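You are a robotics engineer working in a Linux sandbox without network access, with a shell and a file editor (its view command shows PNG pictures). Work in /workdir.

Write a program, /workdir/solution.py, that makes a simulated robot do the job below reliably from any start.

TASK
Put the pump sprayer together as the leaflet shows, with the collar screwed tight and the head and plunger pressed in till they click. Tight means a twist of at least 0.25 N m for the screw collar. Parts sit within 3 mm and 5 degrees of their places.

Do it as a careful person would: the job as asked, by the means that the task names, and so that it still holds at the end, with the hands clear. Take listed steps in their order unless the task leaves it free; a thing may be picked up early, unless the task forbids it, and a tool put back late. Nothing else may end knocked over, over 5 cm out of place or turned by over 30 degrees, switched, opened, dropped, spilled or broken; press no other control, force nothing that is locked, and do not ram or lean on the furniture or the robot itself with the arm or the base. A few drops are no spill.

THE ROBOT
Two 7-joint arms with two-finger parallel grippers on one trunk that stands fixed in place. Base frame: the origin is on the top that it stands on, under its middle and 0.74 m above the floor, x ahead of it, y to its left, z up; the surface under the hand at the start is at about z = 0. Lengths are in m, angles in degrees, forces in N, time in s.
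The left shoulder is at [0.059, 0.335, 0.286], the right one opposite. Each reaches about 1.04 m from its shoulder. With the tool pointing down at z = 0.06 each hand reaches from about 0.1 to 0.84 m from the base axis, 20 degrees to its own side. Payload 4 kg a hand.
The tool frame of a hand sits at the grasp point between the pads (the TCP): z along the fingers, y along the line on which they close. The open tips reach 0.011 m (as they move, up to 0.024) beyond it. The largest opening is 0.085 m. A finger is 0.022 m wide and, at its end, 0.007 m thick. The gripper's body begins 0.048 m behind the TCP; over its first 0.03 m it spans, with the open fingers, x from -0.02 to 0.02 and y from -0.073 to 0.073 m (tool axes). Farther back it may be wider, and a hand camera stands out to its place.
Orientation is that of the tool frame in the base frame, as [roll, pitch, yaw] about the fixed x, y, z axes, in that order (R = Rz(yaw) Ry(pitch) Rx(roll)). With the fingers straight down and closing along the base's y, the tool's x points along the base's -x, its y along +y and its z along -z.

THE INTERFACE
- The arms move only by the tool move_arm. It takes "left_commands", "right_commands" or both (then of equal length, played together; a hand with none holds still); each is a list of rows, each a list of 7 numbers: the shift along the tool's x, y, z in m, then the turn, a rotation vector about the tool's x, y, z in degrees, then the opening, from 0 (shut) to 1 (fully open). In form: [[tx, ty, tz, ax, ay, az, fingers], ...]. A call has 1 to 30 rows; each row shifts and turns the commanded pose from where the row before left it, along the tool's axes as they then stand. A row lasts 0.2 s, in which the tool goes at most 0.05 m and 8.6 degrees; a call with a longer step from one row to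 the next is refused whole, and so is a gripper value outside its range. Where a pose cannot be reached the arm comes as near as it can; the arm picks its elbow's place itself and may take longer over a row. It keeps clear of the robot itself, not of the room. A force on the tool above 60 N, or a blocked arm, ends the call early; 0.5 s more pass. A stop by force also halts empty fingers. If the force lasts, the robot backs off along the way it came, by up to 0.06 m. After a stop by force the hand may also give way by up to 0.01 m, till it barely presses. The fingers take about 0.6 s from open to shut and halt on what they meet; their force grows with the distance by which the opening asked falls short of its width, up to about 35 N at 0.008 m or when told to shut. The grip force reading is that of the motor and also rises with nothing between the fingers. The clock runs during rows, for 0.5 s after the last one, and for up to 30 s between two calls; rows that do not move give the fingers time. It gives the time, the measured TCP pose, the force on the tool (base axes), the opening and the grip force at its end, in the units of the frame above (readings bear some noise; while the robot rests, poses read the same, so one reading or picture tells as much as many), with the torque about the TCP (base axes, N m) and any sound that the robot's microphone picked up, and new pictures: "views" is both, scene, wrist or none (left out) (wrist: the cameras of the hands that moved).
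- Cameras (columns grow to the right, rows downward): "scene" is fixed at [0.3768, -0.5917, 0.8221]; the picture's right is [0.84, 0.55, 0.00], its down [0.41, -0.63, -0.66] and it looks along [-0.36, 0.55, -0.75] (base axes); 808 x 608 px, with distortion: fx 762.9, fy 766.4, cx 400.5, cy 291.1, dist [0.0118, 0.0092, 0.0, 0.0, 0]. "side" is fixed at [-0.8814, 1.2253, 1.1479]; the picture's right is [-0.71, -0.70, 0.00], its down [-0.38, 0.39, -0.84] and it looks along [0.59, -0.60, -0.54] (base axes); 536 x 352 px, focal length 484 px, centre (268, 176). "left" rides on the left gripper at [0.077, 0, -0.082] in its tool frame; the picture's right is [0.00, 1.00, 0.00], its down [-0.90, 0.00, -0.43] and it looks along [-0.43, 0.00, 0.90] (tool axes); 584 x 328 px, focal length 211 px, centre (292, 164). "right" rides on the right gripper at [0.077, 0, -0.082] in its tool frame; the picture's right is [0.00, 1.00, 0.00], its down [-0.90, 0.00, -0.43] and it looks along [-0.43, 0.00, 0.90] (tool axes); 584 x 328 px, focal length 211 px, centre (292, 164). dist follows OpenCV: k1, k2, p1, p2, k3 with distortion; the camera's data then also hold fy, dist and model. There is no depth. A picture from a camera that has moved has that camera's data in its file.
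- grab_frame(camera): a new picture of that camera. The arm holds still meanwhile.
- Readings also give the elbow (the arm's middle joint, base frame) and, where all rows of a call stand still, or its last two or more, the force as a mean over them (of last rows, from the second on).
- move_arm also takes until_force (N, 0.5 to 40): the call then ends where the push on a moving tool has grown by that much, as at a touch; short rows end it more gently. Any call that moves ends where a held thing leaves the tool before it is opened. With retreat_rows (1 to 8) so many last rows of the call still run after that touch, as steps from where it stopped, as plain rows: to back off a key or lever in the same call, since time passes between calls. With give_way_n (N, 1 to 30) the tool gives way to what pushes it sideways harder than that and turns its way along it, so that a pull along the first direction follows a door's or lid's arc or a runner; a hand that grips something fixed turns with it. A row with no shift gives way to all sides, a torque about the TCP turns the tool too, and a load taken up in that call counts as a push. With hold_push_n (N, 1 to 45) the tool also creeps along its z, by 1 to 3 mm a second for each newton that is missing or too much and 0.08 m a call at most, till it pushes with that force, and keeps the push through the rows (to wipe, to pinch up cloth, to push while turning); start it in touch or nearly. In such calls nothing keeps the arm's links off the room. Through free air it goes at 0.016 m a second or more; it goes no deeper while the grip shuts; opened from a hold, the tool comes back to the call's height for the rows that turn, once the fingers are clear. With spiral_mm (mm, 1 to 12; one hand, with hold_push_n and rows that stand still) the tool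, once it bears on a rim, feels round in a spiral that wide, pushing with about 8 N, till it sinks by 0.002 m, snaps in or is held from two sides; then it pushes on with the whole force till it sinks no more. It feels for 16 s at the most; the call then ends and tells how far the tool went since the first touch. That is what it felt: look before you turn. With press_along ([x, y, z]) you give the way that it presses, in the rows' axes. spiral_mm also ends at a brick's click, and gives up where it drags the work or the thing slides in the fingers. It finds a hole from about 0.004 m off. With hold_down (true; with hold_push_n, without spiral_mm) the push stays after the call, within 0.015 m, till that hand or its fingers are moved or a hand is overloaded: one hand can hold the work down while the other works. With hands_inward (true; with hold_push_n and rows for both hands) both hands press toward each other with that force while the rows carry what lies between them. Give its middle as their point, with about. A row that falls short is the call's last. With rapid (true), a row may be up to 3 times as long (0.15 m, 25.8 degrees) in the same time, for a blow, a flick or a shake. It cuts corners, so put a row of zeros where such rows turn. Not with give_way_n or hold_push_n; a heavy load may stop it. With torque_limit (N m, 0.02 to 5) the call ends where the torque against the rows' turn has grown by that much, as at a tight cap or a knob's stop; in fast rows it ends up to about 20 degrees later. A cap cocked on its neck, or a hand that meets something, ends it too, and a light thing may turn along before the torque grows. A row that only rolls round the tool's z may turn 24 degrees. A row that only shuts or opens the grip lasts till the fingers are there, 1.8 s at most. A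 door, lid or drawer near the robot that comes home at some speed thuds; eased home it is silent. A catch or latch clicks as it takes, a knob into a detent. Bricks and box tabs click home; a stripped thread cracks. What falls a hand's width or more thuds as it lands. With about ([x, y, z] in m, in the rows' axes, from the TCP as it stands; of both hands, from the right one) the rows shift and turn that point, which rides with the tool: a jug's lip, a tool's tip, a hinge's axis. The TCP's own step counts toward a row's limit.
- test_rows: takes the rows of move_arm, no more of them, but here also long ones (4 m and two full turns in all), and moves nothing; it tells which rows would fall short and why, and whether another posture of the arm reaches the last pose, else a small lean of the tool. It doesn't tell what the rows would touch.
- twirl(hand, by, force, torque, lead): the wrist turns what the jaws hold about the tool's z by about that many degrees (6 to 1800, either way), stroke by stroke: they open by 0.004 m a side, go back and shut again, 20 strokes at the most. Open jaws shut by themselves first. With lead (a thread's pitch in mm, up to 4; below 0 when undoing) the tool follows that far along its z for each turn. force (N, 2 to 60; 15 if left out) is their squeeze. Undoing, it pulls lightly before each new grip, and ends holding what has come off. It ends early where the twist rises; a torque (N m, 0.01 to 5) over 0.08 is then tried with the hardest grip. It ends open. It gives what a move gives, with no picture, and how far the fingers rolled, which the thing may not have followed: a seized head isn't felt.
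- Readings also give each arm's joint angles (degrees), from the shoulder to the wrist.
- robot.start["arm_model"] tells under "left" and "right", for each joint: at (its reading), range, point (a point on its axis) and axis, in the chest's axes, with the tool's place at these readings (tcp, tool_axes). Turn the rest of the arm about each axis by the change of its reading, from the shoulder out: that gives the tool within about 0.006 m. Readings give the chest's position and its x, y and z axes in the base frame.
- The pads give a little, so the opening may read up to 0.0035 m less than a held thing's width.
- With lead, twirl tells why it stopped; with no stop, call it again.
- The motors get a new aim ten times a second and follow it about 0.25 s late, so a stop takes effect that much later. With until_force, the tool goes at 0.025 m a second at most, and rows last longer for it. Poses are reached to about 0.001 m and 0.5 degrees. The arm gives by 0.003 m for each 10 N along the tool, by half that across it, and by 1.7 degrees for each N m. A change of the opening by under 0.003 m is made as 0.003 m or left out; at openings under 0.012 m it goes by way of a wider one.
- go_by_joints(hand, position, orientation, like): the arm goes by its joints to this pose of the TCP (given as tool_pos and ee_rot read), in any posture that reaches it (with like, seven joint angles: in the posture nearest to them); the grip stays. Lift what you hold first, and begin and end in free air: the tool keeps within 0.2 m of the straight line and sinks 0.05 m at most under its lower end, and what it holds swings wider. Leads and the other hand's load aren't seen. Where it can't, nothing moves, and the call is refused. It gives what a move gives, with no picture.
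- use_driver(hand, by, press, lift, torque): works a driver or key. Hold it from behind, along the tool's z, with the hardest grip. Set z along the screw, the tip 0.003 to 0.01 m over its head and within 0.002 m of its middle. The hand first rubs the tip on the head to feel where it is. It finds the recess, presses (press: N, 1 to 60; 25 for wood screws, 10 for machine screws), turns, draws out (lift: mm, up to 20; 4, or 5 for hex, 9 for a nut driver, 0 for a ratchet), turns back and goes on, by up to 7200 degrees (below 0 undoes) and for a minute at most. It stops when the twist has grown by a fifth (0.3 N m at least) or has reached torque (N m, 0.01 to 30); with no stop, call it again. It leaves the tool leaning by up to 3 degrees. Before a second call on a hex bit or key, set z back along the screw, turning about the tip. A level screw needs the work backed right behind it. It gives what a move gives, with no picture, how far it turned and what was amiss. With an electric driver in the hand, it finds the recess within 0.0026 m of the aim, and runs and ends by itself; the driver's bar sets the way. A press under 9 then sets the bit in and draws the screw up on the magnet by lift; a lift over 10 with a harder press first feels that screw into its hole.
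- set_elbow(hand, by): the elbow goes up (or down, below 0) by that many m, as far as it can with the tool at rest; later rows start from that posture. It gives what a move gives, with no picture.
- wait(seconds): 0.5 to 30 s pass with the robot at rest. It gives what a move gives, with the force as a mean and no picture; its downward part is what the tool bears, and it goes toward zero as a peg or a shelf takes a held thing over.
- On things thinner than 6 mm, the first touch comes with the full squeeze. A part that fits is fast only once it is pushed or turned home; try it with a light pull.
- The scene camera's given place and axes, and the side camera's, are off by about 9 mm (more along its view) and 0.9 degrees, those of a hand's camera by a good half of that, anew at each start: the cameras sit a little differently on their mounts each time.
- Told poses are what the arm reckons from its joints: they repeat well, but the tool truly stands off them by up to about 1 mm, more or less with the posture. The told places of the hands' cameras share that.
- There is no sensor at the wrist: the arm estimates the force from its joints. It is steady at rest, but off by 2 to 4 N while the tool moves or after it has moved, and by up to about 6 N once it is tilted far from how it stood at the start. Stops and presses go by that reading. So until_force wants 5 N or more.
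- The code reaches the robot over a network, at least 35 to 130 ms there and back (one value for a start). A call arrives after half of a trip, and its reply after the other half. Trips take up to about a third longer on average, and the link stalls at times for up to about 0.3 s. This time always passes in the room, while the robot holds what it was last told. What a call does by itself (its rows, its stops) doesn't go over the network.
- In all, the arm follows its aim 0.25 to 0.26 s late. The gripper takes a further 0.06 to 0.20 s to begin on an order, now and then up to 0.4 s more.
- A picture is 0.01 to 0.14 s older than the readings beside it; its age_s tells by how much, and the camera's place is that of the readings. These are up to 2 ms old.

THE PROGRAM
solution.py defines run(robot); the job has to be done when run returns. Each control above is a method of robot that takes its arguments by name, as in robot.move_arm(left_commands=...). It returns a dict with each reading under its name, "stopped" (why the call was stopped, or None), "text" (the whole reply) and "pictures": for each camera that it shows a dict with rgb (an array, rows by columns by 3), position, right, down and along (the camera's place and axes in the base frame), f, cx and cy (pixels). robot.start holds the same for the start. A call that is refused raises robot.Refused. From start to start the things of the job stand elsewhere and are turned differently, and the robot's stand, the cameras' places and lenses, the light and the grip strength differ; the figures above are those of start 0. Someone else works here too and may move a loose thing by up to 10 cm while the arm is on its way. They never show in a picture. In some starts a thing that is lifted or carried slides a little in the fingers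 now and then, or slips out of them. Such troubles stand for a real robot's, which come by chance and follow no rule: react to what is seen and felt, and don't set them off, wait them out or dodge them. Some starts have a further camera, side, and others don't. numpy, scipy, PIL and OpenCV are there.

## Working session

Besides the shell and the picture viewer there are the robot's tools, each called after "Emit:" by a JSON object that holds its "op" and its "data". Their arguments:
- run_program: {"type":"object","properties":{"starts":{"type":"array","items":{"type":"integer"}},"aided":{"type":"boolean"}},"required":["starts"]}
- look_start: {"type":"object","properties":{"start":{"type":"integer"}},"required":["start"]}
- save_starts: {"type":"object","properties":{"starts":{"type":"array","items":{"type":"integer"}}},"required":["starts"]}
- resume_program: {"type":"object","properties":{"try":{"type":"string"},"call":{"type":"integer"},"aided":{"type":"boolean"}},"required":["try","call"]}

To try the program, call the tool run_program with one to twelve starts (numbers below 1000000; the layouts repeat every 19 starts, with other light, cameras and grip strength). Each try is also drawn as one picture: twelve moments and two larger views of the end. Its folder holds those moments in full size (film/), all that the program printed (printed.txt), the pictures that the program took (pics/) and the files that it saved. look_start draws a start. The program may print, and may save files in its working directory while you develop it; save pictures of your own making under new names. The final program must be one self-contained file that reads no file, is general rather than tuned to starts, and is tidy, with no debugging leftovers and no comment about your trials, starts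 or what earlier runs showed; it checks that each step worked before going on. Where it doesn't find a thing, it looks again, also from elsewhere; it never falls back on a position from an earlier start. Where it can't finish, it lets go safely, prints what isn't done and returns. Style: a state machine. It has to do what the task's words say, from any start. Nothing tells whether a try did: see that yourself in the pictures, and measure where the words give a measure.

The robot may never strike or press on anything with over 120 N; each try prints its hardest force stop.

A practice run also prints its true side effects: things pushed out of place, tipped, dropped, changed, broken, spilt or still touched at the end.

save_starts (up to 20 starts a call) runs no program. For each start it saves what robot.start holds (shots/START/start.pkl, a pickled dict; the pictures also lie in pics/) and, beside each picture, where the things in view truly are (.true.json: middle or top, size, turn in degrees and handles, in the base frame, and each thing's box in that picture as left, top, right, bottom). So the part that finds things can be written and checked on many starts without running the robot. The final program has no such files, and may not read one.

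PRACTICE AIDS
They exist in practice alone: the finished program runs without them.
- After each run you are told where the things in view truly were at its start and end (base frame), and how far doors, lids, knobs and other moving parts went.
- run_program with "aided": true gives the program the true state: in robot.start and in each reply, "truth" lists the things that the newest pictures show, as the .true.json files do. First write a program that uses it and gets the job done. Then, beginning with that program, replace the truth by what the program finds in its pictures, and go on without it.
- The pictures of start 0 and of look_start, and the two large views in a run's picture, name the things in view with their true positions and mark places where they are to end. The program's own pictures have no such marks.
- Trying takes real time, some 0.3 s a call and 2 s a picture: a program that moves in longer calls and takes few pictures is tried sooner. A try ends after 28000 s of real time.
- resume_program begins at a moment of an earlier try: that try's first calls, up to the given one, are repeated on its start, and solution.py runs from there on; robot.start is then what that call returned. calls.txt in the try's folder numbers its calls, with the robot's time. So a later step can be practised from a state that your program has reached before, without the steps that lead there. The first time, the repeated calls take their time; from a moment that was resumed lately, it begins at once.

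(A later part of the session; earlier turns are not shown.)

```bash
cd /workdir; cat dev/p/10_geometry.py dev/p/15_parts.py dev/p/20_arm.py
```

```text
"""Assembles the pump sprayer: seal, barrel, screw collar, head and plunger, in the leaflet's order.

Lengths are in metres, angles in degrees and poses are 4 x 4 matrices in the base frame.
A part's frame sits in the middle of its top face, with z up along its axis.
"""
import collections
import heapq
import itertools
import math
from dataclasses import dataclass

import cv2
import numpy as np
from scipy.optimize import least_squares
from scipy.spatial.transform import Rotation


class Setback(Exception):
    """A step did not work out; the state machine decides what to try next."""
    cost = 1


class DeadEnd(Setback):
    """Every way to do a step has been weighed or tried in vain."""
    cost = 20


class Blocked(Setback):
    """An arm could not go the way that was planned."""


# ---------------------------------------------------------------- geometry

UP = np.array([0.0, 0.0, 1.0])


def frame(position=(0, 0, 0), axes=None):
    pose = np.eye(4)
    pose[:3, 3] = position
    if axes is not None:
        pose[:3, :3] = axes
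    return pose


def shift(x=0.0, y=0.0, z=0.0):
    return frame((x, y, z))


def turn(axis, degrees):
    return frame(axes=Rotation.from_euler(axis, degrees, degrees=True).as_matrix())


def raised(pose, height):
    return shift(z=height) @ pose


def pointing_down(position, heading, lean=0.0):
    """A tool pose with the fingers down and the camera standing out toward the heading."""
    return frame(position) @ turn("z", heading) @ turn("x", 180) @ turn("y", lean)


def twisted(twist):
    """The pose for a shift and a rotation vector in degrees, or a stack of poses for rows of them."""
    poses = np.tile(np.eye(4), (*twist.shape[:-1], 1, 1))
    poses[..., :3, 3] = twist[..., :3]
    poses[..., :3, :3] = Rotation.from_rotvec(twist[..., 3:], degrees=True).as_matrix()
    return poses


def twist_of(pose):
    return np.r_[pose[:3, 3], Rotation.from_matrix(pose[:3, :3]).as_rotvec(degrees=True)]


def moved(pose, points):
    """Points carried by a pose, or by each of a stack of poses."""
    offset = pose[:3, 3] if pose.ndim == 2 else pose[:, None, :3, 3]
    return np.asarray(points) @ np.swapaxes(pose[..., :3, :3], -1, -2) + offset


def bearing(vector):
    return math.degrees(math.atan2(vector[1], vector[0]))


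def wrapped(angle, period=360.0):
    return (angle + period / 2) % period - period / 2


def unit(vectors):
    return vectors / np.linalg.norm(vectors, axis=-1, keepdims=True)


def tilt(poses):
    """The angle between the vertical and the z axis of a pose, or of each of a stack of poses."""
    return np.degrees(np.arccos(np.clip(poses[..., 2, 2], -1, 1)))


def angle_between(a, b):
    return float(np.linalg.norm(twist_of(np.linalg.inv(a) @ b)[3:]))


def gap(a, b):
    """The level distance between two poses."""
    return float(np.linalg.norm(a[:2, 3] - b[:2, 3]))


class Solids:
    """Boxes with rounded edges; a rod is such a box without width."""

    def __init__(self):
        self.poses, self.halves, self.radii = [], [], []

    def box(self, pose, low, high, radius=0.0):
        low, high = np.array(low, float), np.array(high, float)
        self.poses.append(pose @ frame((low + high) / 2))
        self.halves.append((high - low) / 2)
        self.radii.append(radius)

    def rod(self, start, end, radius):
        along = np.subtract(end, start)
        axes = Rotation.align_vectors([along], [UP])[0].as_matrix()
        self.box(frame(start, axes), (0, 0, 0), (0, 0, np.linalg.norm(along)), radius)

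    def distance(self, points):
        poses = np.array(self.poses)
        local = (points[None] - poses[:, None, :3, 3]) @ poses[:, :3, :3]
        beyond = np.abs(local) - np.array(self.halves)[:, None]
        each = np.linalg.norm(np.maximum(beyond, 0), axis=2) + np.minimum(beyond.max(2), 0)
        return (each - np.array(self.radii)[:, None]).min(0)


class Chain:
    """The kinematics of one arm, from the robot's own description (joint angles in radians)."""

    def __init__(self, model, chest):
        self.rest = np.radians(model["at"])
        self.limits = np.radians(model["range"])
        self.points = moved(chest, model["point"])
        self.axes = unit(np.array(model["axis"])) @ chest[:3, :3].T
        tool_axes = Rotation.from_matrix(np.array(model["tool_axes"]).T).as_matrix()
        self.tool = chest @ frame(model["tcp"], tool_axes)
        self.cross = np.cross(np.eye(3)[None], self.axes[:, None])
        self.shoulder = self.points[1]

    def forward(self, joints):
        """The tool's pose, and a point on each joint's axis with that axis."""
        angles = (joints - self.rest)[:, None, None]
        turns = np.eye(3) + np.sin(angles) * self.cross + (1 - np.cos(angles)) * self.cross @ self.cross
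        spin, offset = np.eye(3), np.zeros(3)
        points, axes = np.empty((7, 3)), np.empty((7, 3))
        for i in range(7):
            points[i], axes[i] = spin @ self.points[i] + offset, spin @ self.axes[i]
            spin = spin @ turns[i]
            offset = points[i] - spin @ self.points[i]
        return frame(offset, spin) @ self.tool, points, axes

    def solve(self, goal, seed):
        """Joint angles for a pose, with the upper arm's roll as in the seed; None if out of reach."""
        joints = np.array(seed, float)
        for _ in range(50):
            pose, points, axes = self.forward(joints)
            twist = cv2.Rodrigues(goal[:3, :3] @ pose[:3, :3].T)[0].ravel()
            error = np.r_[goal[:3, 3] - pose[:3, 3], 0.3 * twist, 0.1 * (seed[2] - joints[2])]
            if np.abs(error).max() < 2e-4:
                joints = wrapped(joints, 2 * np.pi)
                spare = np.minimum(joints - self.limits[:, 0], self.limits[:, 1] - joints)
                straight = joints[3] < math.radians(15)
                return None if straight or spare.min() < math.radians(3) else joints
            slope = np.vstack([np.cross(axes, pose[:3, 3] - points).T, 0.3 * axes.T, 0.1 * np.eye(7)[2]])
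            step = np.linalg.solve(slope.T @ slope + 1e-5 * np.eye(7), slope.T @ error)
            joints += step * min(1.0, 0.4 / np.abs(step).max())
        return None

    def posture(self, goal):
        """The plain elbow-up posture for a pose, or None."""
        wrist = moved(goal, (0, 0, -WRIST_TO_TOOL))
        swing = math.radians(bearing(wrist - self.shoulder)) * np.sign(self.axes[0, 2])
        seed = np.array([swing, 0.4, 0.0, 1.6, 0.0, 1.1, 0.0])
        seed[6] = math.radians(wrapped(bearing(self.forward(seed)[0][:3, 0]) - bearing(goal[:3, 0])))
        return self.solve(goal, seed)


# ---------------------------------------------------------------- the hand's shape

WRIST_TO_TOOL = 0.309
FULL_OPENING = 0.085


def fingertip(width):
    """How far the fingertips reach beyond the tool point at this opening."""
    return math.sqrt(0.057 ** 2 - (width / 2 - 0.005) ** 2) - 0.0326


def finger_balls(width):
    """The fingers as rows of x, y, z and radius in the tool frame."""
    return np.array([(x, side * (width / 2 + 0.006), fingertip(width) - back, 0.0075)
                     for side in (-1, 1) for x in (-0.005, 0.005) for back in (0.0075, 0.019, 0.031)])


def hand_balls(width):
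    """The rest of the hand: linkage, palm, wrist and camera."""
    balls = [(0, 0, -back, 0.042) for back in (0.115, 0.145, 0.175, 0.205, 0.24, 0.275)]
    balls += [(0.083, 0, -0.094, 0.023), (0.055, 0, -0.112, 0.016)]
    balls += [(-0.044, 0, -0.09, 0.022), (-0.044, 0, -0.11, 0.022)]
    for side in (-1, 1):
        balls += [(0, side * (width / 2 + 0.02), fingertip(width) - 0.05, 0.018),
                  (0, side * 0.053, -0.055, 0.02), (0, side * 0.053, -0.078, 0.02),
                  (0, side * 0.015, -0.072, 0.028), (0.06, side * 0.028, -0.153, 0.026)]
    return np.array(balls)


def link_balls(points):
    """The upper arm and the forearm, given the points on the joints' axes."""
    shoulder, elbow, wrist = points[1], points[3], points[5]
    balls = [(*(shoulder + (elbow - shoulder) * s), 0.05) for s in np.linspace(0.3, 0.9, 5)]
    balls += [(*(elbow + (wrist - elbow) * s), 0.048) for s in np.linspace(0.2, 0.8, 4)]
    return np.array(balls + [(*elbow, 0.07), (*wrist, 0.06)])


def clearance(solids, poses, balls):
    """The least distance between the solids and balls that ride on a pose, or on each of many poses."""
    centres = moved(poses, balls[:, :3])
    return (solids.distance(centres.reshape(-1, 3)).reshape(centres.shape[:-1]) - balls[:, 3]).min(-1)



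# ---------------------------------------------------------------- the parts

@dataclass(frozen=True, eq=False)
class Handle:
    """A round place where the fingers can close on a part."""
    pose: np.ndarray    # its middle in the part's frame, with z along its axis
    width: float
    bite: float         # how far the fingertips reach past its middle
    leans: range = range(-70, 71, 5)    # of the tool against its axis
    headings: range = range(0, 360, 5)

    @property
    def opening(self):
        return self.width + 0.022

    def grasp(self, heading, lean):
        """The tool's pose in the part's frame."""
        middle = (0, 0, 0.005 * abs(math.sin(math.radians(lean))))
        return self.pose @ pointing_down(middle, heading, lean) @ shift(z=self.bite - fingertip(self.width))

    def squared(self, grip):
        """The part's pose in the tool frame once the pads have centred this place and lie flat on it."""
        held, between_pads = grip @ self.pose, (1, 0, 1)
        spin = Rotation.align_vectors([held[:3, 2] * between_pads], [held[:3, 2]])[0].as_matrix()
        return frame(held[:3, 3] * between_pads, spin @ held[:3, :3]) @ np.linalg.inv(self.pose)


@dataclass(frozen=True, eq=False)
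class Part:
    name: str
    host: str           # the thing on whose axis it goes
    handle: Handle      # by which it is put in
    spares: tuple       # handles by which it can be moved when it has fallen
    stored: float       # the height of the top face where it waits
    lift: float         # how far it has to rise to come free
    gates: tuple        # heights of the top face over the neck at which an edge has to find a hole
    seat: float         # the height of the top face over the neck when it is in place
    push: float         # the force that takes it home
    balls: tuple        # its shape, as rows of x, y, z and radius
    rests: tuple        # the ways to rest on the table, the handiest first
    clicks: bool = False


def resting(height, tip=0.0, roll=0.0):
    return shift(z=height) @ turn("y", tip) @ turn("x", roll)


def crosswise(axis, width, heights):
    """Handles along a rod, which the fingers take from the side."""
    leans = (*range(-120, -59, 10), *range(60, 121, 10))
    return tuple(Handle(axis @ shift(z=height), width, min(0.008, 0.002 + width / 3), leans) for height in heights)


LANCE = resting(-0.0122, tip=90)

SEAL = Part("seal", "bottle", Handle(shift(z=-0.003), 0.040, 0.005),
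            spares=(Handle(resting(-0.009, 180), 0.030, 0.004),),
            stored=0.012, lift=0.04, gates=(0.012,), seat=0.004, push=8.0,
            balls=((0, 0, -0.012, 0.02),),
            rests=(resting(0.012), resting(0, 180)))
BARREL = Part("barrel", "bottle", Handle(shift(z=-0.016), 0.024, 0.012),
              spares=crosswise(frame(), 0.025, (-0.06, -0.088)) + crosswise(frame(), 0.0065, (-0.12, -0.145)),
              stored=0.170, lift=0.135, gates=(0.160, 0.106), seat=0.044, push=10.0,
              balls=((0, 0, -0.012, 0.013), (0, 0, -0.038, 0.02), (0, 0, -0.065, 0.013), (0, 0, -0.09, 0.013),
                     (0, 0, -0.12, 0.008), (0, 0, -0.148, 0.008), (0, 0, -0.16, 0.008)),
              rests=(resting(0.024, 83.4), resting(0.072, 64), resting(0.112, 46), resting(0.013, 100),
                     resting(0.156), resting(0.286)))
COLLAR = Part("collar", "barrel", Handle(shift(z=-0.009), 0.052, 0.008),
              spares=(Handle(resting(-0.013, 180), 0.052, 0.008),),
              stored=0.022, lift=0.04, gates=(0.066, 0.047, 0.030), seat=0.021, push=8.0,
              balls=((0, 0, -0.018, 0.028),),
              rests=(resting(0.022), resting(0, 180)))
HEAD = Part("head", "barrel", Handle(shift(z=-0.012), 0.038, 0.011, headings=(0, 180)),
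            spares=crosswise(LANCE, 0.011, (0.034, 0.058)),
            stored=0.040, lift=0.05, gates=(0.075,), seat=0.044, push=30.0, clicks=True,
            balls=((0, 0, -0.018, 0.021), (-0.035, 0, -0.013, 0.014), (-0.06, 0, -0.013, 0.014),
                   (-0.083, 0, -0.013, 0.014), (0.035, 0, -0.013, 0.01), (0.06, 0, -0.013, 0.01),
                   (0.086, 0, -0.013, 0.01)),
            rests=(resting(0.031), resting(0.019, roll=90), resting(0.019, roll=-90), resting(0, roll=180)))
PLUNGER = Part("plunger", "head", Handle(shift(z=-0.009), 0.034, 0.009),
               spares=crosswise(frame(), 0.008, (-0.042, -0.065, -0.09)),
               stored=0.158, lift=0.11, gates=(0.162,), seat=0.072, push=25.0, clicks=True,
               balls=((0, 0, -0.016, 0.018), (0, 0, -0.05, 0.011), (0, 0, -0.08, 0.011), (0, 0, -0.108, 0.011)),
               rests=(resting(0.018, 84.9), resting(0.118), resting(0.056, 65), resting(0.084, 47),
                      resting(0.016, 102), resting(0.248)))
STEPS = (SEAL, BARREL, COLLAR, HEAD, PLUNGER)

NECK_HEIGHT = 0.129
COLLAR_TIGHT = 0.012    # the collar's top over the neck once it is screwed down
THREAD_PITCH = 3.0      # mm
TIGHTENING = 0.4        # N m


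def balls_at(part, pose):
    balls = np.array(part.balls)
    return np.c_[moved(pose, balls[:, :3]), balls[:, 3]]


def middle_of(part, pose):
    return balls_at(part, pose)[:, :3].mean(0)


def lift_from(part, pose):
    """How far to lift a part from this pose; one that stands high up is free already."""
    return min(part.lift, max(0.02, 0.31 - pose[2, 3]))


# ---------------------------------------------------------------- moving the arms

def check_free(reply):
    if reply["stopped"]:
        raise Blocked(f"a move was cut short: {reply['stopped']}")
    return reply


class Link:
    """The robot's controls, its latest readings and the sounds that it has heard."""

    def __init__(self, robot):
        self.robot = robot
        self.readings = robot.start
        self.sounds = []

    def call(self, control, **arguments):
        try:
            reply = getattr(self.robot, control)(**arguments)
        except self.robot.Refused as refusal:
            raise Blocked(f"{control} was refused: {refusal}") from refusal
        if "left_tool_pos" in reply:
            self.readings = reply
        if reply.get("heard"):
            self.sounds.append(str(reply["heard"]))
        return reply


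class Arm:
    """One arm with its gripper: readings and plain moves."""

    def __init__(self, link, side):
        start = link.readings
        self.link, self.side = link, side
        self.chain = Chain(start["arm_model"][side], frame(start["chest position"], np.array(start["chest axes"]).T))
        self.opening = FULL_OPENING
        self.camera = None
        outward = np.sign(self.chain.shoulder[1])
        self.rest = pointing_down((0.3, 0.6 * outward, 0.38), 45 * outward)

    def reading(self, name):
        return self.link.readings[f"{self.side}_{name}"]

    @property
    def pose(self):
        return frame(self.reading("tool_pos")) @ turn("xyz", self.reading("ee_rot"))

    @property
    def joints(self):
        return np.radians(self.reading("joint angles"))

    @property
    def width(self):
        return self.reading("gripper_width")

    def rows(self, start, goal, step=0.04):
        way = goal[:3, 3] - start[:3, 3]
        spin = Rotation.from_matrix(start[:3, :3].T @ goal[:3, :3]).as_rotvec()
        count = max(1, math.ceil(np.linalg.norm(way) / step), math.ceil(math.degrees(np.linalg.norm(spin)) / 8))
        axes = [start[:3, :3] @ Rotation.from_rotvec(spin * i / count).as_matrix() for i in range(count)]
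        return [[*(a.T @ way / count), *np.degrees(spin / count)] for a in axes]

    def commands(self, rows):
        fingers = min(1.0, self.opening / FULL_OPENING)
        return {f"{self.side}_commands": [[*map(float, row), fingers] for row in rows]}

    def move(self, rows, **options):
        for first in range(0, len(rows), 30):
            reply = self.link.call("move_arm", **self.commands(rows[first:first + 30]), **options)
            if any("out of reach" in key for key in reply):
                raise Blocked(f"the {self.side} arm fell short")
            if reply["stopped"]:
                break
        return reply

    def line(self, goal, step=0.04, **options):
        return self.move(self.rows(self.pose, goal, step), **options)

    def pause(self, rows=1, **options):
        return self.move([[0] * 6] * rows, **options)

    def set_opening(self, width):
        self.opening = width
        return self.pause(2)

    def rise(self, height):
        """Goes straight up by so much, or as far as the arm reaches."""
        goals = (raised(self.pose, up) for up in np.arange(height, 0, -0.02))
        goal = next((pose for pose in goals if self.chain.solve(pose, self.joints) is not None), self.pose)
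        return self.line(goal, step=0.02)

    def feel(self, goal, force):
        """Goes slowly toward a pose; tells whether something stopped the tool on the way."""
        return bool(self.line(goal, step=0.005, until_force=force)["stopped"])

    def press(self, force, rows, way=-UP, **options):
        return self.pause(rows, hold_push_n=force, press_along=(way @ self.pose[:3, :3]).tolist(), **options)

    def look(self):
        picture = self.pause(views="wrist")["pictures"][self.side]
        self.camera = self.camera or Camera(picture, self.pose)
        return View(picture, self.camera, self.pose, self.width)

    def swing(self, goal, joints):
        """Turns the joints evenly to a posture, in legs so short that the robot does not pick another way."""
        legs = math.ceil(np.degrees(np.abs(joints - self.joints)[:6].max()) / 60)
        for posture in np.linspace(self.joints, joints, legs + 1)[1:-1]:
            check_free(self.swing_once(self.chain.forward(posture)[0], posture))
        return self.swing_once(goal, joints)

    def swing_once(self, goal, joints):
        """Goes by the joints, or has the tool trace that path if the robot will not."""
        angles = Rotation.from_matrix(goal[:3, :3]).as_euler("xyz", degrees=True)
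        try:
            return self.link.call("go_by_joints", hand=self.side, position=goal[:3, 3].tolist(),
                                  orientation=angles.tolist(), like=np.degrees(joints).tolist())
        except Blocked:
            between = [self.chain.forward(each)[0] for each in np.linspace(self.joints, joints, 9)[1:-1]]
            path = [self.pose, *between, goal]
            return self.move([row for start, end in zip(path, path[1:]) for row in self.rows(start, end, 0.03)])
```

```bash
cd /workdir; cat dev/p/30_plan.py dev/p/40_shapes.py
```

```text
# ---------------------------------------------------------------- planning

LOOK_HEIGHT = 0.06
OPEN_AIR = np.array([0.25, 0.0, 0.38])      # high over the middle of the table
SPOTS = np.array([(x, y, 0.0) for x in np.arange(0.12, 0.37, 0.06) for y in np.arange(-0.24, 0.25, 0.06)])
ATTITUDES = np.array([pointing_down((0, 0, 0), 0, lean) @ turn("x", roll)
                      for lean in range(-40, 66, 5) for roll in range(-40, 41, 5) if abs(roll) + abs(lean) / 2 <= 40])


class Table(dict):
    """The poses of the things that have been seen, by name."""

    def covers(self, without):
        """The bodies that may hide a thing from a camera, each with its pose."""
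        return [(body, pose) for name, pose in self.items() if name != without for body in SHAPES.get(name, ())]

    def solids(self, without=None):
        solids = Solids()
        solids.box(frame(), (0.68, -1, 0), (1, 1, 1))
        if "bottle" in self:
            solids.box(self["bottle"], (0, 0, -0.1), (0, 0, -0.057), 0.046)
            solids.box(self["bottle"], (0, 0, -0.03), (0, 0, -0.018), 0.02)
        if "nest" in self:
            solids.box(self["nest"], (-0.07, -0.07, -NECK_HEIGHT), (0.07, 0.07, -0.12))
            solids.box(self["nest"], (-0.056, -0.056, -NECK_HEIGHT), (0.056, 0.056, -0.1))
        if "rack" in self:
            solids.box(self["rack"], (-0.046, -0.033, 0), (0.102, 0.033, 0.13))
        if "board" in self:
            solids.box(self["board"], (-0.093, -0.03, 0), (0.034, 0.03, 0.009))
        if "leaflet" in self:
            solids.box(self["leaflet"] @ turn("y", 30), (0, -0.22, 0), (0.1, 0.22, 0.32))
        for part in STEPS:
            if part.name in self and part is not without:
                for *centre, radius in part.balls:
                    solids.box(self[part.name], centre, centre, radius)
        return solids


class Space:
    """The room that one arm has to move in."""

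    def __init__(self, arm, other_arm, other_joints, table, without=None):
        self.arm = arm
        self.things = table.solids(without)
        self.things.box(frame(), (-0.09, -0.03, 0), (0.067, 0.03, 0.102))
        self.body = Solids()
        self.body.rod((0, 0, 0), (0, 0, 0.03), 0.047)
        self.body.rod((0.005, 0, 0.1), (-0.27, 0, 1.0), 0.018)
        for each in (arm, other_arm):
            self.body.rod(each.chain.shoulder * (1, 1, 0), each.chain.shoulder, 0.05)
        points = other_arm.chain.forward(other_joints)[1]
        for joint in (1, 3):
            self.body.rod(points[joint], points[joint + 2], 0.055)
        room = np.minimum(self.things.distance(SPOTS), self.body.distance(SPOTS))
        self.free_spots = SPOTS[np.argsort(-room)[:4]]
        self.things.box(frame(), (-1, -1, -0.1), (1, 1, 0))

    def spare(self, poses, width, joints=None, load=None, caution=0.0):
        """The least room left, beyond the safety margins, with the tool at a pose or at each of many."""
        fingers, hand = finger_balls(width), hand_balls(width)
        if load is not None:
            hand = np.r_[hand, load]
        tips = clearance(self.things, poses, fingers) - 0.0015      # they may come close to what lies below them
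        flanks = clearance(self.things, raised(poses, 0.01), fingers) - 0.001 - 2 * caution
        spare = np.min([np.where(tips < 0, tips, flanks),
                        clearance(self.things, poses, hand) - 0.005 - caution,
                        clearance(self.body, poses, np.r_[fingers, hand]) - 0.011], axis=0)
        if joints is not None:
            links = link_balls(self.arm.chain.forward(joints)[1])
            spare = min(spare, *(clearance(solids, frame(), links) - 0.01 for solids in (self.things, self.body)))
        return spare

    def reach(self, pose, width, rise):
        """The postures at a pose and straight above it, with the least room on the way; None if out of reach."""
        postures = [self.arm.chain.posture(pose)]
        poses = [raised(pose, height) for height in np.linspace(0, rise, 4)]
        for each in poses[1:]:
            if postures[-1] is not None:
                postures.append(self.arm.chain.solve(each, postures[-1]))
        if postures[-1] is None:
            return None
        return postures, min(self.spare(each, width, joints) for each, joints in zip(poses, postures))

    def free_between(self, start, end, width, load):
        steps = max(2, math.ceil(math.degrees(np.abs(end - start)[:6].max()) / 2),
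                    math.ceil(math.degrees(abs(end[6] - start[6])) / 8))
        return all(self.spare(self.arm.chain.forward(joints)[0], width, joints, load, caution=0.012) > 0
                   for joints in np.linspace(start, end, steps))

    def gateways(self, pose, joints, width, load):
        """Poses near this one that a straight move reaches, as (distance, pose, posture)."""
        inward = unit((OPEN_AIR - pose[:3, 3]) * (1, 1, 0) + (1e-6, 0, 0))
        found = [(0.0, pose, joints)]
        for direction in (UP, -pose[:3, 2], unit(UP + inward)):
            posture = joints
            for distance in np.arange(0.02, 0.31, 0.02):
                gate = frame(direction * distance) @ pose
                posture = self.arm.chain.solve(gate, posture)
                if posture is None or (direction is not UP and self.spare(gate, width, posture, load) < 0):
                    break
                if round(distance * 100) % 6 == 4:
                    found.append((distance + 0.05 * (direction is not UP), gate, posture))
        return found

    def route(self, joints, goal, width, load):
        """A straight move out, a swing of the joints and a straight move in; None if there is none."""
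        posture = self.arm.chain.posture(goal)
        if posture is None:
            return None
        exits = self.gateways(self.arm.chain.forward(joints)[0], joints, width, load)
        entries = self.gateways(goal, posture, width, load)
        for out, into in sorted(itertools.product(exits, entries), key=lambda pair: pair[0][0] + pair[1][0]):
            if self.free_between(out[2], into[2], width, load):
                return out, into
        return None


def strain(postures):
    """A cost for postures close to the limits of the elbow and the wrist."""
    angles = np.degrees(postures)
    return (max(0, angles[:, 3].max() - 137) / 8 + max(0, 50 - angles[:, 3].min()) / 20
            + max(0, np.abs(angles[:, 6]).max() - 120) / 100)


def crowding(spare):
    return 200 * max(0.0, 0.012 - spare)


def travel(space, goal, load=None, detour=True):
    """Takes the tool to a pose in free air, clear of everything known.

    The arm picks its own elbow in a straight move, so the way is planned afresh after each one.
    """
    arm = space.arm
    for _ in range(4):
        route = space.route(arm.joints, goal, arm.width, load)
        if route is None:
            break
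        (way_out, exit_pose, _), (way_in, entry_pose, posture) = route
        if way_out:
            check_free(arm.line(exit_pose))
            continue
        check_free(arm.swing(entry_pose, posture))
        if way_in:
            check_free(arm.line(goal, step=0.03))
        return
    if not detour:
        raise Blocked(f"the {arm.side} arm has no free way")
    travel(space, pointing_down(OPEN_AIR, bearing(OPEN_AIR - arm.chain.shoulder)), load, detour=False)
    travel(space, goal, load, detour=False)


def viewpoints(space, point, spins):
    """Tool poses at a point, or as little above it as there is room, with the hand turned to each angle."""
    arm, found = space.arm, []
    for spin in sorted(spins, reverse=bool(arm.joints[6] < 0)):
        lowest = pointing_down(point, bearing(point - arm.chain.shoulder) + spin)
        for pose in (raised(lowest, up) for up in (0, 0.06, 0.12, 0.18)):
            if (way := space.reach(pose, FULL_OPENING, 0)) and way[1] > 0.005:
                found.append(pose)
                break
    return found


def best_placing(space, part, grasp, target, wrist):
    """The target of a held part, turned about the bottle's axis to suit the arm; None if there is no way."""
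    options = []
    for spin in range(0, 360, 20) if part is not HEAD else (0,):
        turned = target @ turn("z", spin)
        way = space.reach(raised(turned, part.seat) @ grasp, part.handle.opening,
                          max(part.gates[0] - part.seat + 0.02, LOOK_HEIGHT))
        if way and way[1] >= 0:
            postures, spare = way
            options.append((strain(postures) + crowding(spare) + abs(postures[-1][6] - wrist) / 10, turned))
    return min(options, key=lambda option: option[0], default=(0, None))[1]


def upset(part, grips):
    """How far a held part would be from its handiest way to rest, for each of the hand's attitudes over the table."""
    return np.abs(tilt(ATTITUDES @ grips[..., None, :, :]) - tilt(part.rests[0])) + (180 - tilt(ATTITUDES)) / 10


def layings(space, part, grip, opening):
    """The tool's poses that set a held part down on a free spot, beginning with its handiest way to rest."""
    for attitude in ATTITUDES[np.argsort(upset(part, grip))]:
        balls = balls_at(part, attitude @ grip)
        over_spot = frame((*-balls[0, :2], 0.003 - (balls[:, 2] - balls[:, 3]).min())) @ attitude
        poses = np.array([frame(spot) @ turn("z", heading) @ over_spot
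                          for spot in space.free_spots for heading in range(0, 360, 45)])
        with_part = space.spare(raised(poses, 0.01), opening, load=balls_at(part, grip))
        for pose in poses[np.minimum(space.spare(poses, opening), with_part) >= 0]:
            way = space.reach(pose, opening, LOOK_HEIGHT)
            if way and way[1] >= 0 and strain(way[0]) < 1:
                yield pose


def grasps(spaces, busy_arm, part, place, handles, bother):
    """The ways in which an arm can take a part, as (space, handle, grasp, wrist angle), the easiest first.

    The function bother rates a stack of grasps by how well they suit what comes next.
    """
    queue, order, rise = [], itertools.count(), max(lift_from(part, place), LOOK_HEIGHT)
    for handle, space in itertools.product(handles, spaces):
        candidates = np.array([handle.grasp(*angles) for angles in itertools.product(handle.headings, handle.leans)])
        costs = bother(candidates) + 0.5 * (space.arm is not busy_arm)
        spares = np.min([space.spare(raised(place, up) @ candidates, handle.opening) for up in (0, 0.03)], axis=0)
        queue += [(cost + crowding(spare), next(order), cost, space, handle, grasp, None)
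                  for cost, spare, grasp in zip(costs, spares, candidates) if spare >= 0]
    heapq.heapify(queue)
    while queue:
        _, number, cost, space, handle, grasp, wrist = heapq.heappop(queue)
        if wrist is not None:
            yield space, handle, grasp, wrist
        elif (way := space.reach(place @ grasp, handle.opening, rise)) and way[1] >= 0:
            postures, spare = way
            total = cost + crowding(spare) + strain(postures) + abs(postures[0][6]) / 20
            heapq.heappush(queue, (total, number, cost, space, handle, grasp, postures[-1][6]))


def direct_plans(spaces, busy_arm, part, place, target):
    """Ways to take a part so that it can be put in at once, as (arm, handle, grasp)."""
    def slant(candidates):
        angle = 180 - np.minimum(tilt(candidates), tilt(place @ candidates))
        return angle / 10 + 0.3 * (angle > 1) + 0.2 * (candidates[:, 2, 0] < -0.01)

    for space, handle, grasp, wrist in grasps(spaces, busy_arm, part, place, [part.handle], slant):
        if best_placing(space, part, grasp, target, wrist) is not None:
            yield space.arm, handle, grasp


def laying_plans(spaces, busy_arm, part, place):
    """Ways to take a part so that it can be set down more handily, as (arm, handle, grasp)."""
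    def remainder(candidates):
        return upset(part, np.linalg.inv(candidates)).min(1) / 10 + (180 - tilt(place @ candidates)) / 30

    for space, handle, grasp, _ in grasps(spaces, busy_arm, part, place, part.spares, remainder):
        if next(layings(space, part, np.linalg.inv(grasp), handle.opening), None) is not None:
            yield space.arm, handle, grasp



# ---------------------------------------------------------------- what things look like

EDGE_SPACING = 0.002


def circle(radius, height, spacing):
    """Points round a level circle, and the tangents there."""
    angles = np.linspace(0, 2 * np.pi, max(12, round(2 * np.pi * radius / spacing)), endpoint=False)
    outward = np.c_[np.cos(angles), np.sin(angles), 0 * angles]
    return radius * outward + height * UP, np.cross(UP, outward)


def segment(start, end, spacing):
    """Points along a straight line, and the tangents there."""
    count = min(60, max(1, round(np.linalg.norm(end - start) / spacing)))
    return start + np.outer((np.arange(count) + 0.5) / count, end - start), np.tile(unit(end - start), (count, 1))


def crossing(start, way, low, high):
    """The shares of their way at which rays enter and leave the space between two planes."""
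    way = np.where(np.abs(way) < 1e-9, 1e-9, way)
    return np.sort([(low - start) / way, (high - start) / way], axis=0)


class Body:
    """A simple solid of one colour. With rounded edges it is a smaller core grown by that rounding."""

    def __init__(self, colour, rounding, pose):
        self.colour, self.rounding, self.pose = colour, rounding, pose

    def contour(self, eye):
        """Points on the edges that the body shows to an eye, and the tangents there."""
        points, tangents = map(np.vstack, zip(*self.edges(eye)))
        if not self.rounding:
            seen = ~self.hides(points, eye, -2e-4)
            return points[seen], tangents[seen]
        outward = unit(np.cross(tangents, eye - points))
        outward *= np.sign(((points - points.mean(0)) * outward).sum(1, keepdims=True))
        outermost = (points * outward).sum(1) > (outward @ points.T).max(1) - 1e-4
        return (points + self.rounding * outward)[outermost], tangents[outermost]


class Drum(Body):
    """A cylinder about its own z axis, hollow if it has a bore."""

    def __init__(self, colour, radius, top, bottom, bore=0.0, rounding=0.0, pose=frame()):
        super().__init__(colour, rounding, pose)
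        self.radius, self.top, self.bottom, self.bore = radius - rounding, top - rounding, bottom + rounding, bore

    def edges(self, eye):
        near, far = sorted((self.top, self.bottom), key=lambda height: abs(eye[2] - height))
        curves = [circle(self.radius, height, EDGE_SPACING) for height in (near, far)]
        if self.bore:
            curves.append(circle(self.bore, near, EDGE_SPACING))
        if math.hypot(*eye[:2]) > 1.5 * self.radius:
            spread = math.degrees(math.acos(self.radius / math.hypot(*eye[:2])))
            for side in (-1, 1):
                ends = moved(turn("z", bearing(eye) + side * spread), [(self.radius, 0, near), (self.radius, 0, far)])
                curves.append(segment(*ends, 2 * EDGE_SPACING))
        return curves

    def skin(self):
        ends = [((self.radius + self.bore) / 2, height) for height in (self.top, self.bottom)]
        walls = [(self.radius, height) for height in np.linspace(self.top, self.bottom, 4)[1:3]]
        return np.vstack([circle(radius, height, 0.008)[0] for radius, height in ends + walls])

    def hides(self, points, eye, margin):
        way = eye - points
        a, b = (way[:, :2] ** 2).sum(1) + 1e-12, (points[:, :2] * way[:, :2]).sum(1)

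        def within(radius):
            root = np.sqrt(np.maximum(b ** 2 - a * ((points[:, :2] ** 2).sum(1) - radius ** 2), 0))
            return (-b - root) / a, (-b + root) / a

        level = crossing(points[:, 2], way[:, 2], self.bottom - margin, self.top + margin)
        wall, hole = within(self.radius + margin), within(self.bore and self.bore - margin)
        enter, leave = np.maximum(np.maximum(level[0], wall[0]), 0), np.minimum(np.minimum(level[1], wall[1]), 1)
        return (enter < leave) & ((enter < hole[0]) | (leave > hole[1]))


class Block(Body):
    """A box between two corners."""

    def __init__(self, colour, low, high, rounding=0.0, pose=frame()):
        super().__init__(colour, rounding, pose)
        self.low, self.high = np.add(low, rounding), np.subtract(high, rounding)

    def edges(self, eye):
        return [segment(np.array(corner), np.where(np.arange(3) == axis, self.high, corner), EDGE_SPACING)
                for corner in itertools.product(*zip(self.low, self.high)) for axis in range(3)
                if corner[axis] == self.low[axis] and self.high[axis] - self.low[axis] > 0.005]

    def skin(self):
        ticks = (0, 0.06, 0.35, 0.65, 0.94, 1)
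        shares = [share for share in itertools.product(ticks, repeat=3) if share.count(0) + share.count(1) == 1]
        return self.low + np.array(shares) * (self.high - self.low)

    def hides(self, points, eye, margin):
        enter, leave = crossing(points, eye - points, self.low - margin, self.high + margin)
        return np.maximum(enter.max(1), 0) < np.minimum(leave.min(1), 1)


SHAPES = {
    "leaflet": (Block("white", (0, -0.212, 0), (0.003, 0.212, 0.305), pose=turn("y", 30)),),
    "rack": (Block("wood", (-0.046, -0.033, 0), (0.102, 0.033, 0.129)),),
    "nest": (Block("wood", (-0.07, -0.07, -0.129), (0.07, 0.07, -0.121)),),
    "bottle": (Drum("white", 0.0203, 0, -0.024, bore=0.0155), Drum("white", 0.0462, -0.022, -0.124, rounding=0.027)),
    "seal": (Drum("red", 0.0202, 0, -0.003, bore=0.0131), Drum("red", 0.015, -0.003, -0.012, bore=0.0131)),
    "barrel": (Drum("grey", 0.0115, 0, -0.0365, bore=0.0091), Drum("grey", 0.0198, -0.0362, -0.0384),
               Drum("grey", 0.0126, -0.038, -0.102), Drum("grey", 0.003, -0.102, -0.157)),
    "collar": (Drum("dark", 0.0261, 0, -0.0216, bore=0.021), Drum("dark", 0.022, -0.0001, -0.003, bore=0.0129)),
    "head": (Drum("green", 0.0189, 0, -0.029, bore=0.0119),
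             Block("green", (-0.0916, -0.0107, -0.02), (-0.017, 0.0107, -0.0038), rounding=0.006),
             Block("dark", (-0.0573, -0.0067, -0.0069), (-0.0268, 0.0067, 0.0002), rounding=0.003),
             Drum("green", 0.0056, 0.072, 0.016, pose=LANCE), Drum("yellow", 0.0075, 0.0848, 0.0717, pose=LANCE)),
    "plunger": (Drum("yellow", 0.0169, 0, -0.0187, rounding=0.004), Drum("dark", 0.0137, -0.018, -0.0263),
                Drum("grey", 0.0042, -0.026, -0.107), Drum("red", 0.0084, -0.1058, -0.1146, rounding=0.001)),
}


def finger_blocks(width):
    """The fingers and their linkage in the tool frame, a little oversize."""
    tip = fingertip(width)
    return [Block("dark", low, high, pose=turn("z", side)) for side in (0, 180) for low, high in (
        ((-0.013, width / 2 - 0.0005, tip - 0.045), (0.013, width / 2 + 0.011, tip + 0.002)),
        ((-0.018, width / 2 + 0.006, -0.09), (0.018, width / 2 + 0.026, tip - 0.02)),
        ((-0.022, width / 2 + 0.002, -0.09), (0.022, width / 2 + 0.036, tip - 0.042)))]
```

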